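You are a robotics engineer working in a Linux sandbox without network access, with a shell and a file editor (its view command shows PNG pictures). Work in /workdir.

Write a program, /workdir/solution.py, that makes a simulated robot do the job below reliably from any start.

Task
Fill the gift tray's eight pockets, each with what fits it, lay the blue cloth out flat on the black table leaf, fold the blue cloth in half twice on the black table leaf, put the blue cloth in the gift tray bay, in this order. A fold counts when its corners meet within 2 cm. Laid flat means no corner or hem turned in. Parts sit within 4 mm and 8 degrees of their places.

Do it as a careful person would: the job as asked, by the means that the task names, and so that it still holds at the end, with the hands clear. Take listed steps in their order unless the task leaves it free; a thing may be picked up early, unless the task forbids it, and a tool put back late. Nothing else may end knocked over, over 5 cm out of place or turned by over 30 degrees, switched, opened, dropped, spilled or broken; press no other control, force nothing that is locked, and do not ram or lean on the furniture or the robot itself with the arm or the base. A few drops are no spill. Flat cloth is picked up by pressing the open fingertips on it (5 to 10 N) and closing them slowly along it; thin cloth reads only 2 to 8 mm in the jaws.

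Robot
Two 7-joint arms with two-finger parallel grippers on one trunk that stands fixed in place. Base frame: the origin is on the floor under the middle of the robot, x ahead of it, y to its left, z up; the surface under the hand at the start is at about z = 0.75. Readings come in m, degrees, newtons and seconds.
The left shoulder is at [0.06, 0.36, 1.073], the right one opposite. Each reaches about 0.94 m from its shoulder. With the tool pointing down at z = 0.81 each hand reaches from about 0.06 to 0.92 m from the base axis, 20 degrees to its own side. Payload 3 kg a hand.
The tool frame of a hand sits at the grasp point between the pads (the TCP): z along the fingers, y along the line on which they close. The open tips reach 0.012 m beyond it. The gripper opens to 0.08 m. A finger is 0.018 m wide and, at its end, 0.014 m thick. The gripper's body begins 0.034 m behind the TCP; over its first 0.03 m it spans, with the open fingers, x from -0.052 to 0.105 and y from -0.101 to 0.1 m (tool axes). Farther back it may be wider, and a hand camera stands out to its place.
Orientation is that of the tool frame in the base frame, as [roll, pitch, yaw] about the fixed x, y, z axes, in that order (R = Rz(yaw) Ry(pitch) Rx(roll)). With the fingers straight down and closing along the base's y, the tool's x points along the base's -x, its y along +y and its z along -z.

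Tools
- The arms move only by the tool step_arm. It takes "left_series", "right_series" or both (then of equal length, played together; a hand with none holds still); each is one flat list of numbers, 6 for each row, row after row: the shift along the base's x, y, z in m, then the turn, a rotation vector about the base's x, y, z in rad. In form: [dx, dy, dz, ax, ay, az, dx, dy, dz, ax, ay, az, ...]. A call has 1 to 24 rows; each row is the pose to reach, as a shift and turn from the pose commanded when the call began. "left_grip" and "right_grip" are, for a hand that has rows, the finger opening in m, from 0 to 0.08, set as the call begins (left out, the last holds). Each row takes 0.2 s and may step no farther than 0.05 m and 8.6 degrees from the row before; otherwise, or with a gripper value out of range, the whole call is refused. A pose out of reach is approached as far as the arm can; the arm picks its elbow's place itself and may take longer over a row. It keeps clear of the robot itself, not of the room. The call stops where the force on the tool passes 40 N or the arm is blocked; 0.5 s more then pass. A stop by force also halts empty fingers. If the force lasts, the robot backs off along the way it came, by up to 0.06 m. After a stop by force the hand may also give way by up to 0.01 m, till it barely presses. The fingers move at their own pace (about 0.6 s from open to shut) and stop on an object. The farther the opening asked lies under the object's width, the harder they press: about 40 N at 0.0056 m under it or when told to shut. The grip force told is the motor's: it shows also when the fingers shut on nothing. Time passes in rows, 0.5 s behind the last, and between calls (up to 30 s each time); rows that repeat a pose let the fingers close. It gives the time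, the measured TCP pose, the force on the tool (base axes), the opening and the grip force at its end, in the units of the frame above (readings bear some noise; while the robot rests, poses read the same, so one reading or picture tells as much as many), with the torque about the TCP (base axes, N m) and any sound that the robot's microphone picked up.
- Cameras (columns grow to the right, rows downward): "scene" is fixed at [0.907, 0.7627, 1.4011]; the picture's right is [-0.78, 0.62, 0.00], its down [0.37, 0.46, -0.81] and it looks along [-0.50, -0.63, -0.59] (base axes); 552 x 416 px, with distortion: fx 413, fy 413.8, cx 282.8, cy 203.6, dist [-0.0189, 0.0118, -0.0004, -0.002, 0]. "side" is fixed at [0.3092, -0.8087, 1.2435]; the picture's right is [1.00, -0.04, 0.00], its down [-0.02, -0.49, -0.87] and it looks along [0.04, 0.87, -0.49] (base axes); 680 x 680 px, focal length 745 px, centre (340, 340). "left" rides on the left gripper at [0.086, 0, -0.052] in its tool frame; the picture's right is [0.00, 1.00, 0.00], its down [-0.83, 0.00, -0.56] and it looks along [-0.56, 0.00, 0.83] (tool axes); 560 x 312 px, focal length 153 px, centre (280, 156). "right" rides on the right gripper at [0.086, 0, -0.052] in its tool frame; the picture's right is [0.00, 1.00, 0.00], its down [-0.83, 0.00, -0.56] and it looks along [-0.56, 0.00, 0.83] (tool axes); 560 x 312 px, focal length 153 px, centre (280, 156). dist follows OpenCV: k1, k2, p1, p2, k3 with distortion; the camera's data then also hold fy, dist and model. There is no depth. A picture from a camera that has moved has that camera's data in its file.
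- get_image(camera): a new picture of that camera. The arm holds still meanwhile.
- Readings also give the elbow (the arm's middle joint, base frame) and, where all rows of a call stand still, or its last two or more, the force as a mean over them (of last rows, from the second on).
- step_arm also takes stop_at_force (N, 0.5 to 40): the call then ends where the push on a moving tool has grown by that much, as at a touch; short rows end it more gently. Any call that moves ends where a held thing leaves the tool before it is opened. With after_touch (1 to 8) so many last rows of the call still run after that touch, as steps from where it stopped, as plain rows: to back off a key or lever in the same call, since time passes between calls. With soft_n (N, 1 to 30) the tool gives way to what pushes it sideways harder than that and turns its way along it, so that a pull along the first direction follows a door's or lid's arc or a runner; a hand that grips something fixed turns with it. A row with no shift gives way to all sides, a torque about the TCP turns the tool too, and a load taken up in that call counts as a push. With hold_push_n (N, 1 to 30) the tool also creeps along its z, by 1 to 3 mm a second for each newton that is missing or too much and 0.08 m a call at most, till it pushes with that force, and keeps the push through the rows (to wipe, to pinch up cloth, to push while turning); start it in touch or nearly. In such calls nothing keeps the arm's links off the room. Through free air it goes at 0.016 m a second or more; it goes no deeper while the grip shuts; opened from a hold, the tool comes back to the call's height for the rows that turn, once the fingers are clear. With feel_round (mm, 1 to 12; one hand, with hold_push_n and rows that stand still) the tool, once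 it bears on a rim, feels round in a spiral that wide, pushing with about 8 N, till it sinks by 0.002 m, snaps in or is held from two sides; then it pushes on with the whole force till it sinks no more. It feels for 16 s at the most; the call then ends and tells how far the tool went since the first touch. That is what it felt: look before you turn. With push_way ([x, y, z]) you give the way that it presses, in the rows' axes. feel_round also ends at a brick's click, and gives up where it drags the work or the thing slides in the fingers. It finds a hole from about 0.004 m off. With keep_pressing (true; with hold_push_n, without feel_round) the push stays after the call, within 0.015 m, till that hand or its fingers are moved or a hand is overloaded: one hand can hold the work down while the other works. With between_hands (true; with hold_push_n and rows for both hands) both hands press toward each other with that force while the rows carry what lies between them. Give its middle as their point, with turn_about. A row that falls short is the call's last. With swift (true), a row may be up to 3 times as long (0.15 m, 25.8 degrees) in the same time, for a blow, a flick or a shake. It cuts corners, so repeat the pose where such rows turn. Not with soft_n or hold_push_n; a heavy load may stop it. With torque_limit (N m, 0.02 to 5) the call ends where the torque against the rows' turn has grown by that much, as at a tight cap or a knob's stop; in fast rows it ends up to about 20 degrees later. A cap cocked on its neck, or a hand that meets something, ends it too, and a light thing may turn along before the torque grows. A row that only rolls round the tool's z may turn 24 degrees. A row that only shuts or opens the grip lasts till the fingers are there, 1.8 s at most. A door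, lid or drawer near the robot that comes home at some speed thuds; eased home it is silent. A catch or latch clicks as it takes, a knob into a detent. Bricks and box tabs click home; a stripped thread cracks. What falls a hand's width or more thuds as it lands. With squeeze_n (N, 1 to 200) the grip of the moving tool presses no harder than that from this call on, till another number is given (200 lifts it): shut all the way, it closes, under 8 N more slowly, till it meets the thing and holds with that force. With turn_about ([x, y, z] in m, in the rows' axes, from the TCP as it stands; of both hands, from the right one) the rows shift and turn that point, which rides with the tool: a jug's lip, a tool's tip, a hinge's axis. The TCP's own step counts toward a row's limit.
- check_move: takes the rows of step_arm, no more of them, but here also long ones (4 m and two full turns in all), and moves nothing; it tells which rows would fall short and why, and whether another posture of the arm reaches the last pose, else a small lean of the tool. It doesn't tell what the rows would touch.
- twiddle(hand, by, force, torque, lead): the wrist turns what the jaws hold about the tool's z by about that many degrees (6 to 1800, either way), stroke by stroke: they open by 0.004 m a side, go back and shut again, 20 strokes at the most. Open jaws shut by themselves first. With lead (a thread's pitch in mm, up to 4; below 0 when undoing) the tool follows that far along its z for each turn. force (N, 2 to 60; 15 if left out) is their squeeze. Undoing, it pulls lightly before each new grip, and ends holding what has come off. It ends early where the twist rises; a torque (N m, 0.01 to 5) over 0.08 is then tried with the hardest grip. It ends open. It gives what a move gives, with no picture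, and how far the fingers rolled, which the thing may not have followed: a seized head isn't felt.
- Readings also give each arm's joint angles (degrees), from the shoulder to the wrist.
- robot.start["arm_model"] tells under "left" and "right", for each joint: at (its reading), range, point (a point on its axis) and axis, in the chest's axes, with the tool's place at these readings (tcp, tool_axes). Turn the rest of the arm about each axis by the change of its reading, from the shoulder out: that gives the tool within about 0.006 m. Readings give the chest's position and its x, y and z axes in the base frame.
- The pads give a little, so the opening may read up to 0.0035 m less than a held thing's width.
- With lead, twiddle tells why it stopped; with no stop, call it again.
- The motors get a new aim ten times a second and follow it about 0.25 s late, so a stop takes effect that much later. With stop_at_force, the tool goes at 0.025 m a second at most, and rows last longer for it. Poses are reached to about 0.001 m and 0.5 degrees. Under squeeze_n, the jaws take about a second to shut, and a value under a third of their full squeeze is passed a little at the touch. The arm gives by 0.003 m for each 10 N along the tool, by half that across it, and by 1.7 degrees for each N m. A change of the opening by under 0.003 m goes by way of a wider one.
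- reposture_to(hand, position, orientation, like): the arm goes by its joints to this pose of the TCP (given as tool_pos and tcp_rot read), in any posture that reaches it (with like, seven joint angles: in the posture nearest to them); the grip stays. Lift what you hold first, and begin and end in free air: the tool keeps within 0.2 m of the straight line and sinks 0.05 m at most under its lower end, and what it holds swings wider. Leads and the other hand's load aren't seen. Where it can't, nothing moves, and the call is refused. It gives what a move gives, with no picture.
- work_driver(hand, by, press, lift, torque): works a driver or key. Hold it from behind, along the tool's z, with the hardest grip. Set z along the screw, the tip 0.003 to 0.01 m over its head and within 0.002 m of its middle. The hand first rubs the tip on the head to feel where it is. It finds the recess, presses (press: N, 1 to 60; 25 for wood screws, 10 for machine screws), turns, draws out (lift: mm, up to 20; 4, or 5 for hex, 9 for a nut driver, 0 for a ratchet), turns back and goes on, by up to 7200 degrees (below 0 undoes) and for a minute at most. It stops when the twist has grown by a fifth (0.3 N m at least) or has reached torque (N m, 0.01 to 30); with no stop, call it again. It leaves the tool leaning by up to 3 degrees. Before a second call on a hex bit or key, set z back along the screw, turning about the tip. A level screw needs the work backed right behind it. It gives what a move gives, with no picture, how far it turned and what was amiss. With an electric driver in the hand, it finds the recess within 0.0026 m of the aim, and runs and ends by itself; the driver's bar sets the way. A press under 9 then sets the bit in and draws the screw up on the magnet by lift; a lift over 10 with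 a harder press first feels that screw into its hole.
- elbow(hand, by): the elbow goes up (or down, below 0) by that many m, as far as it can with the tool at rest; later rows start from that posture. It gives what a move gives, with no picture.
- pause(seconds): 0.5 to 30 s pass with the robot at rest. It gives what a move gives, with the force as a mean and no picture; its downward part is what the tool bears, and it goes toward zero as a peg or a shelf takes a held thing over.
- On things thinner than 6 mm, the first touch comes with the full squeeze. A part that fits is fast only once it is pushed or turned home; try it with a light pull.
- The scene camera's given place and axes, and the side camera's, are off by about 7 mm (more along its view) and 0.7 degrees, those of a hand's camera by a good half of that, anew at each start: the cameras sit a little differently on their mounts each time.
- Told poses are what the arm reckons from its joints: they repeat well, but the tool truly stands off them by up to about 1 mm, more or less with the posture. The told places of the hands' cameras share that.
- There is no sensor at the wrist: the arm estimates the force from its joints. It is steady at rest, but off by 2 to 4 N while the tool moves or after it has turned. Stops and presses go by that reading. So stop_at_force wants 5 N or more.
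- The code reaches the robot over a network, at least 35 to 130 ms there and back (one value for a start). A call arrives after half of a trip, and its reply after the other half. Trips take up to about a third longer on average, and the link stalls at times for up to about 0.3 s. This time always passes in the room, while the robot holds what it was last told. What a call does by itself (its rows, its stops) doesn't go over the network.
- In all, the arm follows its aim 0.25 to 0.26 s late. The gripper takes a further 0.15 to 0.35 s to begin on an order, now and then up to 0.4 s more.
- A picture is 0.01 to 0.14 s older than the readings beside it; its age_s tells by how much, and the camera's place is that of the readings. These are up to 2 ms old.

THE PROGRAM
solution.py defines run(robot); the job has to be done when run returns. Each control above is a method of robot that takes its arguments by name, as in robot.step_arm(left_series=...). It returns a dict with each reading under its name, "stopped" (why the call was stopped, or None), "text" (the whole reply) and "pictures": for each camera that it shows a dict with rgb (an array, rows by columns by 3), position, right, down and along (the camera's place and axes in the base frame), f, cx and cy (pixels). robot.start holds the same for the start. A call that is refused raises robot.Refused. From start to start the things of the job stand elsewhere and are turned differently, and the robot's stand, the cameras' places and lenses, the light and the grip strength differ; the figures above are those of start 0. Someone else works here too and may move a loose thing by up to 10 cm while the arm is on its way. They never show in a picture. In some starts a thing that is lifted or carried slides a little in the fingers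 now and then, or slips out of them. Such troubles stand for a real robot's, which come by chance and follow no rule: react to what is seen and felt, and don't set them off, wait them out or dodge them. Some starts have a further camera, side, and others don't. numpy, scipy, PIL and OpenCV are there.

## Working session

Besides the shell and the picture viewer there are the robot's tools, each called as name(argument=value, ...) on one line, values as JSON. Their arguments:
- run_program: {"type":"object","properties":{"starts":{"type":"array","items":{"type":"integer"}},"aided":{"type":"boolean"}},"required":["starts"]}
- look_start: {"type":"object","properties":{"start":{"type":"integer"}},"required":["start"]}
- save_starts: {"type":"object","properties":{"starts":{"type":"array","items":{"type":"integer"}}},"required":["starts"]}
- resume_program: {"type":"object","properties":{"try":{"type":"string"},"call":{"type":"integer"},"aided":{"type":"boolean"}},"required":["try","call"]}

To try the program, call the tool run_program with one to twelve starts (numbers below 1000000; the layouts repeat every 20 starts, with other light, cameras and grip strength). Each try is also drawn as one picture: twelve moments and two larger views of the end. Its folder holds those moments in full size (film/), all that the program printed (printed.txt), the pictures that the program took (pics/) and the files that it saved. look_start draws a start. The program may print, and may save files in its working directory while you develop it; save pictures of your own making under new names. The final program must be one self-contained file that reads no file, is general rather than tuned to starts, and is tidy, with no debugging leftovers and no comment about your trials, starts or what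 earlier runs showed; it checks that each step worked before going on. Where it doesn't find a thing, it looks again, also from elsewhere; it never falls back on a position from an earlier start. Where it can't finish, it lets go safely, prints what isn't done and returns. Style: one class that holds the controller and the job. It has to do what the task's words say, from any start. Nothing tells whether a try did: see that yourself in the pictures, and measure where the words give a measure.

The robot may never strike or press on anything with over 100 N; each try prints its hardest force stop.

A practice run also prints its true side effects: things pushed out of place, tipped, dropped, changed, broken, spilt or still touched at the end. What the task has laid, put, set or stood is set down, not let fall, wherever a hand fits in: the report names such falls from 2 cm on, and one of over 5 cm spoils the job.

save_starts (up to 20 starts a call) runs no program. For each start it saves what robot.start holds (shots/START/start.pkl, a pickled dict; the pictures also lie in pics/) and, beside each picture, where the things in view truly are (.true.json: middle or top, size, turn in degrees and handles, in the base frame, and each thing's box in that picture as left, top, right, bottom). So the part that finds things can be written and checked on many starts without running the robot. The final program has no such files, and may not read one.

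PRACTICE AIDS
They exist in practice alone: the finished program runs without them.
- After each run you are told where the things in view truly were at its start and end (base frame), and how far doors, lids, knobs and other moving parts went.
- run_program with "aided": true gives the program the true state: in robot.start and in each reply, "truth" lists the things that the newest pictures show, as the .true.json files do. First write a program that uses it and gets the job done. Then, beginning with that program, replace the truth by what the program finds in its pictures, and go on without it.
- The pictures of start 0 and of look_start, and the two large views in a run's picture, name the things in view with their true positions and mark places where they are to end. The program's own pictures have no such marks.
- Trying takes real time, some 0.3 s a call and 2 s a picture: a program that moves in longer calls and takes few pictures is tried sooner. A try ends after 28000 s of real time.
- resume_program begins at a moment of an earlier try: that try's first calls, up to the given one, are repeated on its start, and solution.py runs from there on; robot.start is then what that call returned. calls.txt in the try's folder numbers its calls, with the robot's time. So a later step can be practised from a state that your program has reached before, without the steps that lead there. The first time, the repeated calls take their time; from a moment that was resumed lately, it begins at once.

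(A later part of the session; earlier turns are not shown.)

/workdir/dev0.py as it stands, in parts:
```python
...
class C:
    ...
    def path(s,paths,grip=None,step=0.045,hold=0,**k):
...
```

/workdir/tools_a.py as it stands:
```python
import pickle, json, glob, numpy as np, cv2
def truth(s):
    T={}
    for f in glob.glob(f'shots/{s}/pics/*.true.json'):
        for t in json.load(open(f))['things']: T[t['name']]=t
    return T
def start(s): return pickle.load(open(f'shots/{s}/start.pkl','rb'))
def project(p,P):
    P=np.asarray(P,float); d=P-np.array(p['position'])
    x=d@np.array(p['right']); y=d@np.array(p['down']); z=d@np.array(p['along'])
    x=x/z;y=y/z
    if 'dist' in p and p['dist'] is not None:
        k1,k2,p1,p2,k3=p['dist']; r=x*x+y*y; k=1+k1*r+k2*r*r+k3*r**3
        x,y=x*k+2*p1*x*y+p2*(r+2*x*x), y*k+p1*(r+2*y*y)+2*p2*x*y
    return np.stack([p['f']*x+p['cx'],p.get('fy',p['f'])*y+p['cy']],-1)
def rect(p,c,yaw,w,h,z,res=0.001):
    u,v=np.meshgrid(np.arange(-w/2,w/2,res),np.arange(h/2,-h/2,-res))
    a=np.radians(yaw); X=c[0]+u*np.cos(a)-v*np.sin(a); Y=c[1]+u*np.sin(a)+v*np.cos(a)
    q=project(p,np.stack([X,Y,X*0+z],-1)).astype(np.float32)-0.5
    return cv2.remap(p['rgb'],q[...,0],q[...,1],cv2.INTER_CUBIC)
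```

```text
16 cleaner bottle left [0.4791, 0.3509, 0.84] [0.479, 0.351, 0.763] [-1.4, 6.7, 2.5, 152.6, -0.7, 20.7, -83.4]
real 31.329843044281006 1797993503.3065605

start 33: the program ran to its end; ended at 51 s after 35 calls; force stops 0; side effects: none; picture: runs/021_start33/film.png
truly, at the start (base frame, m): gift tray middle [0.389, -0.384, 0.758], turned 1.0 degrees; cleaner bottle middle [0.463, 0.269, 0.763], turned 117.0 degrees; mini driver middle [0.296, 0.027, 0.758], turned -112.0 degrees; lens brush middle [0.401, 0.373, 0.759], turned 124.0 degrees; gel pot middle [0.299, -0.118, 0.761], turned 81.0 degrees; pad pot middle [0.316, 0.337, 0.76], turned -139.0 degrees; screw vial middle [0.495, 0.407, 0.763], turned -118.0 degrees; hook box middle [0.543, 0.061, 0.759], turned -176.0 degrees; wax cube middle [0.585, 0.358, 0.761], turned -19.0 degrees; blue cloth middle [0.467, -0.064, 0.764], its own corners [[0.42, 0.026, 0.758], [0.46, -0.061, 0.752], [0.563, -0.162, 0.751], [0.494, 0.028, 0.755]], 36% lying open; black table leaf top [0.418, 0.0, 0.75], turned -90.0 degrees; gift tray bay top [0.388, -0.325, 0.753], turned 1.0 degrees; corner tab middle [0.641, 0.119, 0.807], turned to 5.0 degrees (shut 0.0, open 90.0); box near end wall middle [0.646, 0.166, 0.806], turned to 3.0 degrees (shut 0.0, open 90.0); corner tab middle [0.641, 0.117, 0.804], turned to 0.0 degrees (shut 0.0, open 90.0); box near end wall middle [0.645, 0.164, 0.803], turned to 0.0 degrees (shut 0.0, open 90.0)
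truly, at the end (base frame, m): gift tray middle [0.389, -0.384, 0.758], turned 1.0 degrees; cleaner bottle middle [0.463, 0.269, 0.763], turned 117.0 degrees; mini driver middle [0.296, 0.027, 0.758], turned -112.0 degrees; lens brush middle [0.401, 0.373, 0.759], turned 124.0 degrees; gel pot middle [0.299, -0.118, 0.761], turned 81.0 degrees; pad pot middle [0.316, 0.337, 0.76], turned -139.0 degrees; screw vial middle [0.495, 0.407, 0.763], turned -118.0 degrees; hook box middle [0.543, 0.061, 0.759], turned -176.0 degrees; wax cube middle [0.585, 0.358, 0.761], turned -19.0 degrees; blue cloth middle [0.467, -0.064, 0.764], its own corners [[0.42, 0.026, 0.758], [0.46, -0.061, 0.752], [0.563, -0.162, 0.751], [0.494, 0.028, 0.755]], 36% lying open; black table leaf top [0.418, 0.0, 0.75], turned -90.0 degrees; gift tray bay top [0.388, -0.325, 0.753], turned 1.0 degrees; lid ear middle [0.646, 0.416, 0.814], turned to 90.0 degrees (shut 0.0, open 90.0); box near end wall middle [0.641, 0.403, 0.766], turned to 90.0 degrees (shut 0.0, open 90.0); corner tab middle [0.643, 0.417, 0.769], turned to 90.0 degrees (shut 0.0, open 90.0); corner tab middle [0.643, 0.389, 0.769], turned to 90.0 degrees (shut 0.0, open 90.0)
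truly, parts that move: corner tab turns from 0 (shut) to 90 (open) degrees: 5 at the start, 5 to 5 on the way, 5 at the end; box near end wall turns from 0 (shut) to 90 (open) degrees: 3 at the start, 3 to 3 on the way, 3 at the end; corner tab turns from 0 (shut) to 90 (open) degrees: 0 at the start, 0 to 0 on the way, 0 at the end; box near end wall turns from 0 (shut) to 90 (open) degrees: 0 at the start, 0 to 0 on the way, 0 at the end; lid ear turns from 0 (shut) to 90 (open) degrees: 0 at the start, 0 to 0 on the way, 0 at the end; lid ear turns from 0 (shut) to 90 (open) degrees: 0 at the start, 0 to 0 on the way, 0 at the end; corner tab turns from 0 (shut) to 90 (open) degrees: 0 at the start, 0 to 90 on the way, 90 at the end; box near end wall turns from 0 (shut) to 90 (open) degrees: 3 at the start, 3 to 90 on the way, 90 at the end
9 gel pot right [0.2991, -0.1177, 0.8397] [0.299, -0.118, 0.761] [-1.5, -4.3, 50.0, 166.7, 11.0, 16.2, -43.2]
10 mini driver right [0.2962, 0.0268, 0.8395] [0.296, 0.027, 0.758] [9.6, 16.1, 44.9, 145.0, -26.9, 26.1, 9.7]
11 hook box right [0.5426, 0.0612, 0.84] [0.543, 0.061, 0.759] [20.0, 36.4, 22.5, 105.8, -19.7, 41.9, 49.5]
12 cleaner bottle left [0.4632, 0.2693, 0.84] [0.463, 0.269, 0.763] [21.2, 6.1, -8.1, 153.7, 2.4, 20.4, -51.9]
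13 pad pot left [0.3163, 0.3376, 0.8401] [0.316, 0.337, 0.76] [127.3, 60.3, -90.7, 173.7, 85.7, 60.8, -4.4]
14 wax cube left [0.5851, 0.3589, 0.8399] [0.585, 0.358, 0.761] [73.7, 61.6, -75.0, 126.2, 73.4, 62.2, -63.6]
15 lens brush left [0.4016, 0.3734, 0.8403] [0.401, 0.373, 0.759] [100.8, 51.6, -85.8, 159.4, 78.4, 52.9, -109.2]
16 screw vial left [0.4951, 0.407, 0.8401] [0.495, 0.407, 0.763] [81.5, 63.5, -80.9, 142.2, 79.5, 63.9, 6.0]
real 35.31554627418518 1797993504.4442132

start 34: the program ran to its end; ended at 50 s after 35 calls; force stops 0; side effects: none; picture: runs/021_start34/film.png
truly, at the start (base frame, m): gift tray middle [0.384, -0.36, 0.758], turned -4.0 degrees; cleaner bottle middle [0.338, 0.262, 0.763], turned -93.0 degrees; mini driver middle [0.368, 0.154, 0.758], turned 62.0 degrees; lens brush middle [0.472, 0.468, 0.759], turned -18.0 degrees; gel pot middle [0.299, 0.132, 0.761], turned 2.0 degrees; pad pot middle [0.44, 0.221, 0.76], turned 95.0 degrees; screw vial middle [0.496, 0.124, 0.763], turned -173.0 degrees; hook box middle [0.504, 0.334, 0.759], turned -111.0 degrees; wax cube middle [0.416, 0.318, 0.761], turned 42.0 degrees; blue cloth middle [0.377, -0.046, 0.767], its own corners [[0.319, 0.032, 0.751], [0.358, -0.056, 0.751], [0.447, -0.14, 0.751], [0.41, 0.058, 0.751]], 37% lying open; black table leaf top [0.418, 0.0, 0.75], turned -90.0 degrees; gift tray bay top [0.388, -0.301, 0.753], turned -4.0 degrees; corner tab middle [0.654, 0.212, 0.805], turned to 0.0 degrees (shut 0.0, open 90.0); box near end wall middle [0.646, 0.166, 0.806], turned to 3.0 degrees (shut 0.0, open 90.0); box near end wall middle [0.645, 0.164, 0.803], turned to 0.0 degrees (shut 0.0, open 90.0); lid ear middle [0.662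, 0.256, 0.804], turned to 0.0 degrees (shut 0.0, open 90.0)
truly, at the end (base frame, m): gift tray middle [0.384, -0.36, 0.758], turned -4.0 degrees; cleaner bottle middle [0.338, 0.262, 0.763], turned -93.0 degrees; mini driver middle [0.368, 0.154, 0.758], turned 62.0 degrees; lens brush middle [0.472, 0.468, 0.759], turned -18.0 degrees; gel pot middle [0.299, 0.132, 0.761], turned 2.0 degrees; pad pot middle [0.44, 0.221, 0.76], turned 95.0 degrees; screw vial middle [0.496, 0.124, 0.763], turned -173.0 degrees; hook box middle [0.504, 0.334, 0.759], turned -111.0 degrees; wax cube middle [0.416, 0.318, 0.761], turned 42.0 degrees; blue cloth middle [0.377, -0.046, 0.767], its own corners [[0.319, 0.032, 0.751], [0.358, -0.056, 0.751], [0.447, -0.14, 0.751], [0.41, 0.058, 0.751]], 37% lying open; black table leaf top [0.418, 0.0, 0.75], turned -90.0 degrees; gift tray bay top [0.388, -0.301, 0.753], turned -4.0 degrees; torn plastic bag middle [0.566, 0.534, 0.752], its own corners [[0.521, 0.433, 0.752], [0.613, 0.433, 0.751], [0.613, 0.643, 0.753], [0.521, 0.643, 0.753]], 100% lying open; lid ear middle [0.646, 0.416, 0.814], turned to 90.0 degrees (shut 0.0, open 90.0); corner tab middle [0.643, 0.417, 0.769], turned to 90.0 degrees (shut 0.0, open 90.0); box near end wall middle [0.641, 0.403, 0.766], turned to 90.0 degrees (shut 0.0, open 90.0)
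truly, parts that move: corner tab turns from 0 (shut) to 90 (open) degrees: 0 at the start, 0 to 90 on the way, 90 at the end; box near end wall turns from 0 (shut) to 90 (open) degrees: 3 at the start, 3 to 3 on the way, 3 at the end; box near end wall turns from 0 (shut) to 90 (open) degrees: 0 at the start, 0 to 0 on the way, 0 at the end; lid ear turns from 0 (shut) to 90 (open) degrees: 0 at the start, 0 to 90 on the way, 90 at the end; lid ear turns from 0 (shut) to 90 (open) degrees: 0 at the start, 0 to 0 on the way, 0 at the end; lid ear turns from 0 (shut) to 90 (open) degrees: 0 at the start, 0 to 0 on the way, 0 at the end; box near end wall turns from 0 (shut) to 90 (open) degrees: 3 at the start, 0 to 90 on the way, 90 at the end; lid ear turns from 0 (shut) to 90 (open) degrees: 90 at the start, 90 to 90 on the way, 90 at the end
9 screw vial right [0.4965, 0.1241, 0.8404] [0.496, 0.124, 0.763] [20.6, 40.2, 30.2, 102.5, -27.3, 45.0, 57.8]
10 gel pot right [0.2993, 0.1313, 0.8402] [0.299, 0.132, 0.761] [28.4, 26.4, 34.3, 127.0, -27.0, 33.5, 80.5]
11 mini driver right [0.3686, 0.1541, 0.8401] [0.368, 0.154, 0.758] [17.9, 37.6, 42.4, 114.4, -37.7, 42.5, 21.1]
12 pad pot right [0.4404, 0.2202, 0.8391] [0.44, 0.221, 0.76] [91.9, 53.2, -44.3, 89.6, 43.1, 55.5, 118.7]
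13 cleaner bottle right [0.3378, 0.2621, 0.8395] [0.338, 0.262, 0.763] [79.1, 40.9, -15.0, 95.6, 13.7, 45.2, -29.3]
14 wax cube left [0.416, 0.3181, 0.84] [0.416, 0.318, 0.761] [-1.5, -0.6, 8.3, 163.5, 0.3, 17.4, 48.4]
15 hook box left [0.5038, 0.3348, 0.8397] [0.504, 0.334, 0.759] [-1.6, 9.7, 4.5, 147.9, -1.3, 22.7, 73.1]
16 lens brush left [0.4716, 0.4689, 0.8399] [0.472, 0.468, 0.759] [-23.2, 7.6, 7.9, 151.3, -3.3, 21.4, -30.5]
real 44.36482644081116 1797993465.6671326

start 38: the program ran to its end; ended at 44 s after 35 calls; force stops 0; side effects: none; picture: runs/021_start38/film.png
truly, at the start (base frame, m): gift tray middle [0.461, -0.395, 0.758], turned -1.0 degrees; cleaner bottle middle [0.604, 0.119, 0.763], turned 105.0 degrees; mini driver middle [0.453, 0.074, 0.758], turned -94.0 degrees; lens brush middle [0.59, -0.117, 0.759], turned -136.0 degrees; gel pot middle [0.512, 0.105, 0.761], turned 21.0 degrees; pad pot middle [0.501, 0.252, 0.76], turned 93.0 degrees; screw vial middle [0.616, 0.008, 0.763], turned 76.0 degrees; hook box middle [0.365, 0.088, 0.759], turned 63.0 degrees; wax cube middle [0.33, 0.015, 0.761], turned -26.0 degrees; blue cloth middle [0.475, -0.079, 0.764], its own corners [[0.467, 0.008, 0.751], [0.463, -0.083, 0.751], [0.486, -0.202, 0.751], [0.54, -0.004, 0.751]], 35% lying open; black table leaf top [0.468, -0.05, 0.75], turned -90.0 degrees; gift tray bay top [0.462, -0.336, 0.753], turned -1.0 degrees; corner tab middle [0.704, 0.162, 0.805], turned to 0.0 degrees (shut 0.0, open 90.0); box near end wall middle [0.696, 0.116, 0.806], turned to 3.0 degrees (shut 0.0, open 90.0); box near end wall middle [0.695, 0.114, 0.803], turned to 0.0 degrees (shut 0.0, open 90.0); lid ear middle [0.712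, 0.206, 0.804], turned to 0.0 degrees (shut 0.0, open 90.0)
truly, at the end (base frame, m): gift tray middle [0.461, -0.395, 0.758], turned -1.0 degrees; cleaner bottle middle [0.604, 0.119, 0.763], turned 105.0 degrees; mini driver middle [0.453, 0.074, 0.758], turned -94.0 degrees; lens brush middle [0.59, -0.117, 0.759], turned -136.0 degrees; gel pot middle [0.512, 0.105, 0.761], turned 21.0 degrees; pad pot middle [0.501, 0.252, 0.76], turned 93.0 degrees; screw vial middle [0.616, 0.008, 0.763], turned 76.0 degrees; hook box middle [0.365, 0.088, 0.759], turned 63.0 degrees; wax cube middle [0.33, 0.015, 0.761], turned -26.0 degrees; blue cloth middle [0.475, -0.079, 0.764], its own corners [[0.467, 0.008, 0.751], [0.463, -0.083, 0.751], [0.486, -0.202, 0.751], [0.54, -0.004, 0.751]], 35% lying open; black table leaf top [0.468, -0.05, 0.75], turned -90.0 degrees; gift tray bay top [0.462, -0.336, 0.753], turned -1.0 degrees; lid ear middle [0.711, 0.204, 0.802], turned to 0.0 degrees (shut 0.0, open 90.0); lid ear middle [0.712, 0.206, 0.804], turned to 0.0 degrees (shut 0.0, open 90.0); corner tab middle [0.693, 0.339, 0.769], turned to 90.0 degrees (shut 0.0, open 90.0); corner tab middle [0.704, 0.162, 0.805], turned to 0.0 degrees (shut 0.0, open 90.0)
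truly, parts that move: corner tab turns from 0 (shut) to 90 (open) degrees: 0 at the start, 0 to 0 on the way, 0 at the end; box near end wall turns from 0 (shut) to 90 (open) degrees: 3 at the start, 3 to 3 on the way, 3 at the end; box near end wall turns from 0 (shut) to 90 (open) degrees: 0 at the start, 0 to 0 on the way, 0 at the end; lid ear turns from 0 (shut) to 90 (open) degrees: 0 at the start, 0 to 90 on the way, 90 at the end; lid ear turns from 0 (shut) to 90 (open) degrees: 90 at the start, 90 to 90 on the way, 90 at the end; lid ear turns from 0 (shut) to 90 (open) degrees: 0 at the start, 0 to 0 on the way, 0 at the end; tuck flap turns from 0 (shut) to 105 (open) degrees: 90 at the start, 90 to 90 on the way, 90 at the end; corner tab turns from 0 (shut) to 90 (open) degrees: 5 at the start, 0 to 5 on the way, 0 at the end
9 lens brush right [0.5899, -0.1161, 0.8398] [0.59, -0.117, 0.759] [-10.0, 31.9, 34.7, 118.7, -28.9, 37.9, 0.0]
10 screw vial right [0.6164, 0.0078, 0.84] [0.616, 0.008, 0.763] [0.8, 45.5, 37.6, 97.8, -34.9, 49.2, -22.3]
11 wax cube right [0.33, 0.0151, 0.8399] [0.33, 0.015, 0.761] [22.4, 13.6, 29.3, 144.5, -16.7, 24.2, 92.6]
12 mini driver right [0.4526, 0.0742, 0.8406] [0.453, 0.074, 0.758] [4.7, 36.3, 43.9, 117.3, -38.3, 41.8, -13.0]
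13 hook box right [0.3651, 0.0878, 0.8401] [0.365, 0.088, 0.759] [12.1, 28.7, 42.0, 127.3, -34.1, 35.3, 16.6]
14 gel pot right [0.5116, 0.1052, 0.8405] [0.512, 0.105, 0.761] [17.7, 39.7, 30.7, 103.6, -27.4, 44.2, 41.6]
15 cleaner bottle left [0.6041, 0.1205, 0.8402] [0.604, 0.119, 0.763] [18.1, 27.7, 5.6, 117.5, -4.2, 35.1, -48.3]
16 pad pot left [0.5011, 0.2497, 0.8394] [0.501, 0.252, 0.76] [6.6, 11.0, 6.9, 146.0, -3.7, 23.1, -70.2]
real 41.0333149433136 1797993456.418597

start 39: the program ran to its end; ended at 58 s after 37 calls; force stops 0; side effects: none; picture: runs/021_start39/film.png
truly, at the start (base frame, m): gift tray middle [0.58, -0.332, 0.758], turned 87.0 degrees; cleaner bottle middle [0.672, 0.016, 0.763], turned -86.0 degrees; mini driver middle [0.463, 0.165, 0.758], turned -165.0 degrees; lens brush middle [0.599, 0.19, 0.759], turned 42.0 degrees; gel pot middle [0.464, 0.07, 0.761], turned -25.0 degrees; pad pot middle [0.678, 0.185, 0.76], turned 44.0 degrees; screw vial middle [0.734, 0.078, 0.763], turned 171.0 degrees; hook box middle [0.607, 0.063, 0.759], turned -133.0 degrees; wax cube middle [0.573, 0.333, 0.761], turned 32.0 degrees; blue cloth middle [0.56, -0.078, 0.764], its own corners [[0.536, 0.015, 0.751], [0.543, -0.088, 0.75], [0.607, -0.204, 0.751], [0.629, 0.003, 0.751]], 39% lying open; black table leaf top [0.568, -0.05, 0.75], turned -90.0 degrees; gift tray bay top [0.521, -0.329, 0.753], turned 87.0 degrees; box near end wall middle [0.796, 0.116, 0.806], turned to 3.0 degrees (shut 0.0, open 90.0); box near end wall middle [0.795, 0.113, 0.803], turned to 0.0 degrees (shut 0.0, open 90.0); corner tab middle [0.791, 0.069, 0.807], turned to 5.0 degrees (shut 0.0, open 90.0); corner tab middle [0.804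, 0.162, 0.805], turned to 0.0 degrees (shut 0.0, open 90.0)
truly, at the end (base frame, m): gift tray middle [0.58, -0.332, 0.758], turned 87.0 degrees; cleaner bottle middle [0.672, 0.016, 0.763], turned -86.0 degrees; mini driver middle [0.463, 0.165, 0.758], turned -165.0 degrees; lens brush middle [0.599, 0.19, 0.759], turned 42.0 degrees; gel pot middle [0.464, 0.07, 0.761], turned -25.0 degrees; pad pot middle [0.678, 0.185, 0.76], turned 44.0 degrees; screw vial middle [0.734, 0.078, 0.763], turned 171.0 degrees; hook box middle [0.607, 0.063, 0.759], turned -133.0 degrees; wax cube middle [0.573, 0.333, 0.761], turned 32.0 degrees; blue cloth middle [0.56, -0.078, 0.764], its own corners [[0.536, 0.015, 0.751], [0.543, -0.088, 0.75], [0.607, -0.204, 0.751], [0.629, 0.003, 0.751]], 39% lying open; black table leaf top [0.568, -0.05, 0.75], turned -90.0 degrees; gift tray bay top [0.521, -0.329, 0.753], turned 87.0 degrees; lid ear middle [0.796, 0.366, 0.814], turned to 90.0 degrees (shut 0.0, open 90.0); torn plastic bag middle [0.716, 0.484, 0.752], its own corners [[0.671, 0.383, 0.752], [0.763, 0.383, 0.751], [0.763, 0.593, 0.753], [0.671, 0.593, 0.753]], 100% lying open; box near end wall middle [0.791, 0.353, 0.766], turned to 90.0 degrees (shut 0.0, open 90.0); corner tab middle [0.793, 0.339, 0.769], turned to 90.0 degrees (shut 0.0, open 90.0)
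truly, parts that move: box near end wall turns from 0 (shut) to 90 (open) degrees: 3 at the start, 3 to 3 on the way, 3 at the end; box near end wall turns from 0 (shut) to 90 (open) degrees: 0 at the start, 0 to 0 on the way, 0 at the end; corner tab turns from 0 (shut) to 90 (open) degrees: 5 at the start, 0 to 5 on the way, 0 at the end; lid ear turns from 0 (shut) to 90 (open) degrees: 90 at the start, 90 to 90 on the way, 90 at the end; lid ear turns from 0 (shut) to 90 (open) degrees: 0 at the start, 0 to 0 on the way, 0 at the end; lid ear turns from 0 (shut) to 90 (open) degrees: 0 at the start, 0 to 0 on the way, 0 at the end; corner tab turns from 0 (shut) to 90 (open) degrees: 0 at the start, 0 to 90 on the way, 90 at the end; lid ear turns from 0 (shut) to 90 (open) degrees: 90 at the start, 0 to 90 on the way, 90 at the end
9 cleaner bottle right [0.673, 0.0165, 0.8397] [0.672, 0.016, 0.763] [32.4, 46.1, -1.1, 84.2, 1.1, 49.6, 117.0]
10 hook box right [0.6075, 0.0635, 0.8404] [0.607, 0.063, 0.759] [18.7, 44.2, 22.7, 91.9, -21.5, 48.3, 2.8]
11 gel pot right [0.4643, 0.0699, 0.8402] [0.464, 0.07, 0.761] [33.3, 27.8, 13.4, 118.2, -10.8, 35.2, 79.1]
12 screw vial left [0.7331, 0.0788, 0.8394] [0.734, 0.078, 0.763] [19.8, 48.1, 3.6, 80.9, -3.3, 51.0, 15.3]
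13 mini driver right [0.4639, 0.166, 0.8403] [0.463, 0.165, 0.758] [37.4, 38.3, 16.6, 100.6, -14.9, 43.1, 46.7]
14 pad pot left [0.6766, 0.1851, 0.8389] [0.678, 0.185, 0.76] [14.6, 34.0, 1.4, 106.3, -1.5, 40.0, 61.0]
15 lens brush left [0.5992, 0.1905, 0.8402] [0.599, 0.19, 0.759] [15.5, 23.8, 1.9, 124.2, -1.7, 31.8, 60.9]
16 wax cube left [0.5733, 0.3325, 0.8408] [0.573, 0.333, 0.761] [1.9, 17.5, 1.1, 134.9, -0.2, 27.2, 34.9]
real 39.18194079399109 1797993504.6800785
```

```bash
cd /workdir && cat >> tools_a.py <<'EOF'
def load(run,i):
    r=pickle.load(open(glob.glob(f'runs/{run}/p{i:03d}.pkl')[0],'rb')); (n,p),=r['pictures'].items()
    return n,p,{t['name']:t for t in r.get('truth',[])},r.get('last')
def grid(ims,n,name='tmp/a.png'):
    ims=list(ims)
    while len(ims)%n: ims.append(ims[0]*0)
    cv2.imwrite(name,np.vstack([np.hstack(ims[i:i+n]) for i in range(0,len(ims),n)])[...,::-1])
S21=[21,22,23,24,25,26,28,29,33,34,38,39]
EOF
python3 - <<'EOF'
from tools_a import *
ims=[]
for s in S21:
    n,p,T,l=load(f'021_start{s}',2 if s%2 else 3); ims.append(p['rgb']); print(s,p['f'],p['cx'],p['cy'],p.get('dist'))
grid(ims,3)
EOF
```

```text
21 152.9 280.0 156.0 None
22 152.9 280.0 156.0 None
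23 152.9 280.0 156.0 None
24 152.9 280.0 156.0 None
25 152.9 280.0 156.0 None
26 152.9 280.0 156.0 None
28 152.9 280.0 156.0 None
29 152.9 280.0 156.0 None
33 152.9 280.0 156.0 None
34 152.9 280.0 156.0 None
38 152.9 280.0 156.0 None
39 152.9 280.0 156.0 None
```

View /workdir/tmp/a.png

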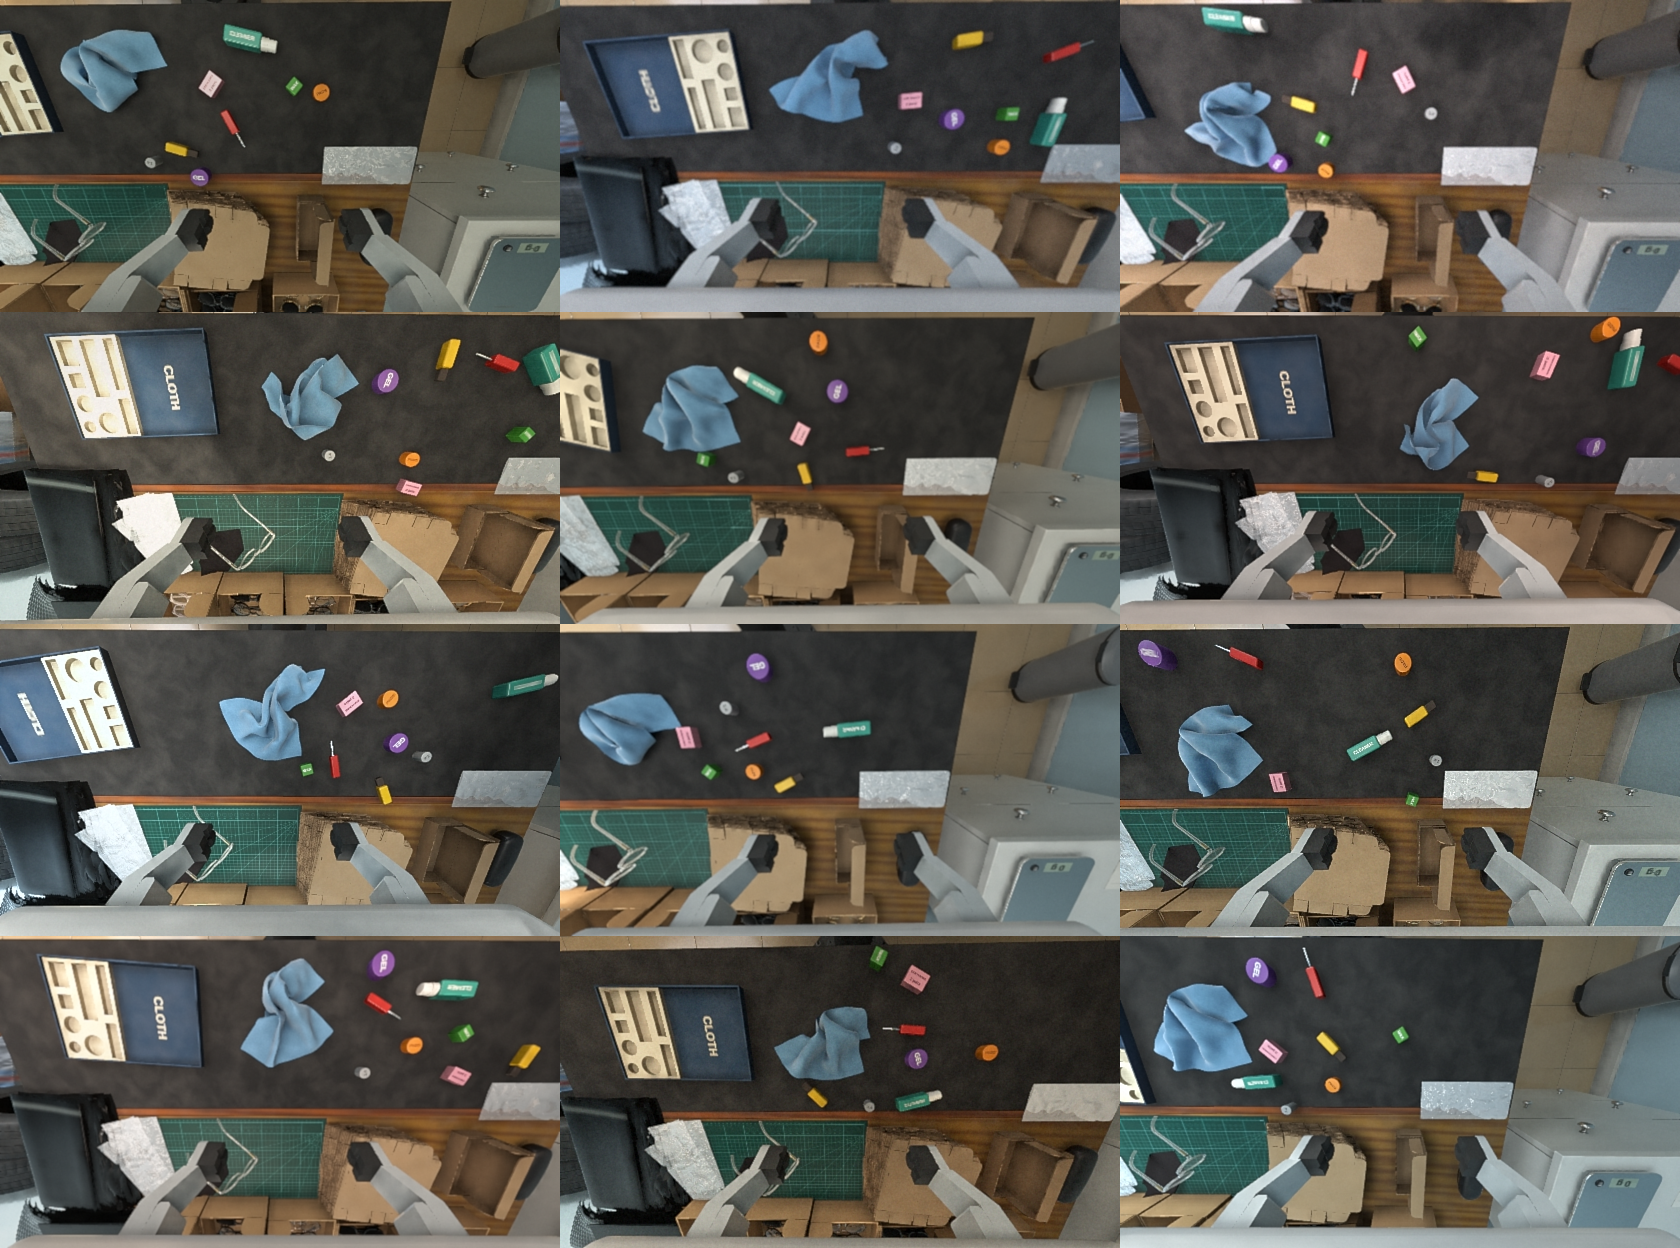

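```bash
cd /workdir && cat > tmp/ba.py <<'EOF'
import sys; sys.path.insert(0,'.')
from tools_a import *
from scipy.optimize import least_squares
from scipy.spatial.transform import Rotation as Rot
from scipy.ndimage import map_coordinates
np.set_printoptions(precision=2,suppress=True,linewidth=200)
# x,y,w,h (mm)
G=np.array([[-41,-40,86,18],[52,-40,70,22],[-35,-78,98,28],[63,-80,42,42],[-63,-118,42,30],[-16,-118,26,26],[26,-116,33,33],[70,-121,24,24.]])
ROUND=[0,0,0,1,0,0,1,1]
g0=np.r_[G.ravel(),90,-23,-139,761]
def model(g,cam):
    G=g[:32].reshape(8,4); hw,y1,y0,z=g[32:36]; P=[];N=[]
    for (x,y,w,h),r,(_,_,w0,h0) in zip(G,ROUND,g0[:32].reshape(8,4)):
        if r:
            a=np.linspace(0,6.283,int(w0*0.8),endpoint=False); n=np.c_[np.cos(a),np.sin(a),a*0]; P.append(n*[w/2,h/2,0]+[x,y,z]); N.append(n)
        else:
            for s in(-1,1):
                t=np.linspace(-.5,.5,int(w0/4))*(w-6); P.append(np.c_[x+t,t*0+y+s*h/2,t*0+z]); N.append(np.tile([0,s,0],(len(t),1)))
                t=np.linspace(-.5,.5,int(h0/4))*(h-6); P.append(np.c_[t*0+x+s*w/2,y+t,t*0+z]); N.append(np.tile([s,0,0],(len(t),1)))
    t=np.linspace(-84,84,30)
    P.append(np.c_[t,t*0+y1,t*0+z]); N.append(np.tile([0,-1,0],(30,1)))
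    P.append(np.c_[t,t*0+y0,t*0+(z if cam[1]>-139 else 766)]); N.append(np.tile([0,1,0],(30,1)))
    t=np.linspace(-133,-28,20)
    for s in(-1,1): P.append(np.c_[t*0+s*hw,t,t*0+(z if s*cam[0]<90 else 766)]); N.append(np.tile([-s,0,0],(20,1)))
    return np.vstack(P)/1000,np.vstack(N)
def proj(p,m,P):
    R=np.c_[p['right'],p['down'],p['along']]; d=(P-p['position']-R@m[3:6]/1000)@(R@Rot.from_rotvec(m[:3],degrees=True).as_matrix())
    return d[:,:2]/d[:,2:]*p['f']+[p['cx']-.5,p['cy']-.5]
def world(t,P): return Rot.from_euler('z',t[2],degrees=True).apply(P)+[t[0]/1000,t[1]/1000,0]
D=[]
for s in S21:
    V=[load(f'021_start{s}',i) for i in range(4,8)]; T=V[0][2]['gift tray']
    t=np.r_[np.array(T['centre'][:2])*1000,T['yaw']]
    vs=[v[1] for v in V]
    for p in vs:
        p['g']=cv2.GaussianBlur(p['rgb'].astype(np.float32)[...,:2].mean(2),(0,0),0.6)
        p['cam']=Rot.from_euler('z',-t[2],degrees=True).apply(p['position']*1000-[t[0],t[1],0])
    D.append(dict(v=vs,t0=t,x=np.r_[t,np.zeros(6)]))
def match(d,g,r):
    M=[]
    for p in d['v']:
        P,N=model(g,p['cam']); x=d['x']; u=proj(p,x[3:],world(x,P)); tn=proj(p,x[3:],world(x,P+np.cross(N,[0,0,1e-3])))-u
        n=np.c_[-tn[:,1],tn[:,0]]; n/=np.linalg.norm(n,axis=1)[:,None]; n*=np.sign(((proj(p,x[3:],world(x,P+N*1e-3))-u)*n).sum(1))[:,None]
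        s=np.arange(-r-.5,r+.51,.125); q=u[:,None]+n[:,None]*s[:,None]
        I=map_coordinates(p['g'],[q[...,1],q[...,0]],order=1,mode='nearest'); gr=I[:,8:]-I[:,:-8]; s=s[4:-4]; k=(gr*np.exp(-(s/r)**2/(2 if r>2 else 50))).argmax(1)
        ok=(gr.max(1)>4)&(k>0)&(k<len(s)-1)&(u[:,1]>3)&((u[:,1]<198)|((abs(u[:,0]-280)<48)&(u[:,1]<270)))
        M.append((u+n*s[k][:,None],n,ok))
    d['M']=M
def res(d,x,g,grow=0):
    return np.concatenate([(((proj(p,x[3:],world(x,model(g,p['cam'])[0]))-q)*n).sum(1)-grow)[ok] for p,(q,n,ok) in zip(d['v'],d['M'])])
g=g0.copy(); grow=0
for it in range(4):
    for d in D:
        for r in((9,6,4,3) if it==0 else (2,)):
            match(d,g,r); d['x']=least_squares(lambda x:np.r_[res(d,x,g,grow),x[3:]/[1,1,1,8,8,8]],d['x'],loss='cauchy',f_scale=r/4).x
    def full(z):
        g=z[:36]; X=z[37:].reshape(-1,9)
        return np.concatenate([np.r_[res(d,x,g,z[36]),(x[:3]-d['t0'])/3,x[3:]/[1,1,1,8,8,8]] for d,x in zip(D,X)])
    z=np.r_[g,grow,np.concatenate([d['x'] for d in D])]
    for _ in range(2):
        r0=full(z); J=np.zeros((len(r0),len(z)))
        for i in range(37): e=z.copy(); e[i]+=1e-3; J[:,i]=(full(e)-r0)/1e-3
        b=np.cumsum([0]+[sum(m[2].sum() for m in d['M'])+9 for d in D])
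        for i in range(9):
            e=z.copy(); e[37+i::9]+=1e-3; j=(full(e)-r0)/1e-3
            for k in range(len(D)): J[b[k]:b[k+1],37+9*k+i]=j[b[k]:b[k+1]]
        w=1/np.sqrt(1+(r0/0.6)**2); z=z-np.linalg.lstsq(J*w[:,None],r0*w,rcond=None)[0]
    g=z[:36]; grow=z[36]
    for d,x in zip(D,z[37:].reshape(-1,9)): d['x']=x
    print(it,np.median(abs(full(z))),grow,g[32:])
print(g[:32].reshape(8,4))
for d in D: print(d['x'][:3]-d['t0'],d['x'][3:],np.median(abs(res(d,d['x'],g,grow))).round(2))
pickle.dump({s:d['x'] for s,d in zip(S21,D)},open('tmp/cal.pkl','wb'))
EOF
time python3 tmp/ba.py
```

```text
0 0.21950517824274865 0.16299297785367198 [  89.96  -21.53 -139.01  762.15]
1 0.22679725600833608 0.1718743428154238 [  89.98  -21.34 -139.11  762.1 ]
2 0.20684874164339653 0.17219781056022743 [  89.97  -21.37 -139.16  762.32]
3 0.20314563313820397 0.17217743310880632 [  89.97  -21.35 -139.15  762.39]
[[ -41.92  -37.36   85.75   17.94]
 [  51.01  -37.4    69.7    21.95]
 [ -35.96  -75.34   97.74   28.  ]
 [  61.99  -79.33   41.7    41.68]
 [ -63.94 -116.31   41.92   29.95]
 [ -17.93 -116.31   25.85   25.78]
 [  24.   -115.3    32.69   32.73]
 [  67.94 -121.33   23.71   23.72]]
[1.14 0.67 0.02] [ 0.26  0.06  0.28 -4.33 -0.32 -2.02] 0.2
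[-0.23 -1.37  0.01] [-0.09  0.25 -0.26 -1.5   3.96  1.92] 0.21
[-0.65  0.14 -0.05] [ 0.19 -0.15  0.67 -0.93  1.7   2.31] 0.2
[ 0.53 -0.64 -0.5 ] [-0.28  0.4   0.93  1.13  0.49  4.19] 0.2
[ 0.65  0.45 -0.39] [ 0.17  0.26  0.36  3.44 -3.06  4.43] 0.2
[ 3.24  1.9  -2.91] [ 0.15 -1.1   2.34  4.04  3.44  0.9 ] 0.2
[11.66  2.58  8.98] [ 0.08  5.27 -7.12 -4.25  2.52 -2.9 ] 0.2
[-0.99 -0.69 -0.18] [-0.24  0.65 -0.07  1.97  1.39  5.14] 0.29
[ 0.95 -0.25  0.32] [ 0.2  -0.29 -0.12 -0.66  1.32 -0.87] 0.2
[-2.24  1.26  0.43] [ 0.   -0.05 -0.16 -4.91 -0.54  1.18] 0.2
[-1.1   1.69  0.81] [ 0.16 -0.35 -0.56 -4.26 -3.83 -1.  ] 0.2
[ 0.56 -0.25  0.47] [ 0.01  0.46 -0.08  0.33 -1.92 -1.19] 0.2
real	0m29.945s
user	0m47.306s
sys	0m0.236s
```

```bash
cd /workdir && cat > tmp/p0.py <<'EOF'
import sys; sys.path.insert(0,'.')
from tools_a import *
np.set_printoptions(precision=2,suppress=True,linewidth=200)
P=['cleaner bottle','mini driver','lens brush','gel pot','pad pot','screw vial','hook box','wax cube']
ims={n:[] for n in P}; col={n:[] for n in P}
for s in S21:
    out=[]
    for l in open(f'runs/021_start{s}/printed.txt'):
        if l[0].isdigit():
            i=int(l.split()[0]); n=' '.join(l.split()[1:3]); h,p,T,_=load(f'021_start{s}',i); t=T[n]
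            u=project(p,t['centre']); ims[n].append(cv2.resize(cv2.getRectSubPix(p['rgb'],(70,100 if n in P[:3] else 70),tuple(map(float,u))),None,fx=2,fy=2,interpolation=cv2.INTER_CUBIC))
            a=p['rgb'][:200].reshape(-1,3).astype(float); dark=a[(a.max(1)<110)&(np.ptp(a,axis=1)<0.25*a.max(1))]; g=np.median(dark,0); out.append((h[0],g.astype(int).tolist()))
            c=np.array(t['centre'])+[0,0,t['size'][2]/2]
            if n in P[:3]: c[:2]-=0.012*np.array([np.cos(np.radians(t['yaw'])),np.sin(np.radians(t['yaw']))])
            u=project(p,c); v=np.median(cv2.getRectSubPix(p['rgb'],(9,9) if n in('mini driver','screw vial','lens brush') else (19,15),tuple(map(float,u))).reshape(-1,3),0)/g
            col[n].append(cv2.cvtColor(np.float32([[v]]),cv2.COLOR_RGB2HSV)[0,0])
    if s<25: print(s,out)
for n in P:
    c=np.array(col[n]); c[:,0]=(c[:,0]+10)%360-10; print(n,np.percentile(c,[0,15,50,85,100],axis=0).T.round(2).tolist())
cv2.imwrite('tmp/a.png',np.vstack([np.hstack(ims[n]) for n in P])[...,::-1])
EOF
python3 tmp/p0.py
```

```text
21 [('l', [47, 47, 43]), ('l', [47, 47, 43]), ('l', [50, 49, 45]), ('l', [42, 42, 38]), ('l', [46, 45, 41]), ('l', [57, 55, 51]), ('l', [39, 39, 36]), ('l', [35, 35, 32])]
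22 [('r', [43, 44, 46]), ('r', [37, 38, 39]), ('l', [45, 46, 47]), ('r', [42, 43, 45]), ('l', [41, 42, 43]), ('l', [39, 39, 40]), ('l', [38, 38, 40]), ('l', [39, 39, 40])]
23 [('r', [52, 53, 58]), ('l', [57, 55, 55]), ('r', [53, 52, 55]), ('l', [60, 57, 57]), ('l', [54, 52, 52]), ('l', [62, 59, 59]), ('l', [60, 57, 57]), ('l', [71, 68, 67])]
24 [('r', [51, 48, 43]), ('r', [51, 48, 42]), ('l', [48, 47, 42]), ('l', [44, 43, 39]), ('r', [53, 50, 45]), ('l', [53, 52, 47]), ('l', [47, 46, 42]), ('l', [51, 50, 45])]
cleaner bottle [[163.65, 164.25, 167.94, 170.2, 170.71], [0.21, 0.35, 0.44, 0.5, 0.55], [2.44, 2.57, 3.27, 3.81, 4.09]]
mini driver [[0.27, 0.7, 1.64, 2.02, 2.37], [0.56, 0.59, 0.71, 0.75, 0.76], [2.51, 3.13, 3.53, 4.45, 4.59]]
lens brush [[42.54, 43.73, 45.57, 46.69, 46.85], [0.6, 0.63, 0.74, 0.8, 0.82], [2.91, 3.67, 4.3, 4.95, 5.69]]
gel pot [[254.75, 258.95, 267.06, 271.2, 273.02], [0.17, 0.21, 0.23, 0.32, 0.43], [2.84, 3.02, 3.38, 3.74, 3.98]]
pad pot [[26.11, 27.81, 28.38, 29.6, 30.9], [0.62, 0.67, 0.76, 0.79, 0.79], [3.37, 3.75, 4.15, 4.87, 5.2]]
screw vial [[124.46, 173.11, 202.24, 212.64, 214.33], [0.01, 0.02, 0.06, 0.07, 0.12], [2.73, 3.0, 3.27, 3.52, 3.66]]
hook box [[336.88, 337.13, 338.67, 343.17, 345.64], [0.16, 0.21, 0.26, 0.28, 0.29], [3.64, 3.89, 4.42, 5.0, 5.14]]
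wax cube [[109.58, 112.43, 113.48, 114.6, 116.07], [0.38, 0.42, 0.48, 0.54, 0.56], [2.25, 2.71, 2.9, 3.49, 3.7]]
```

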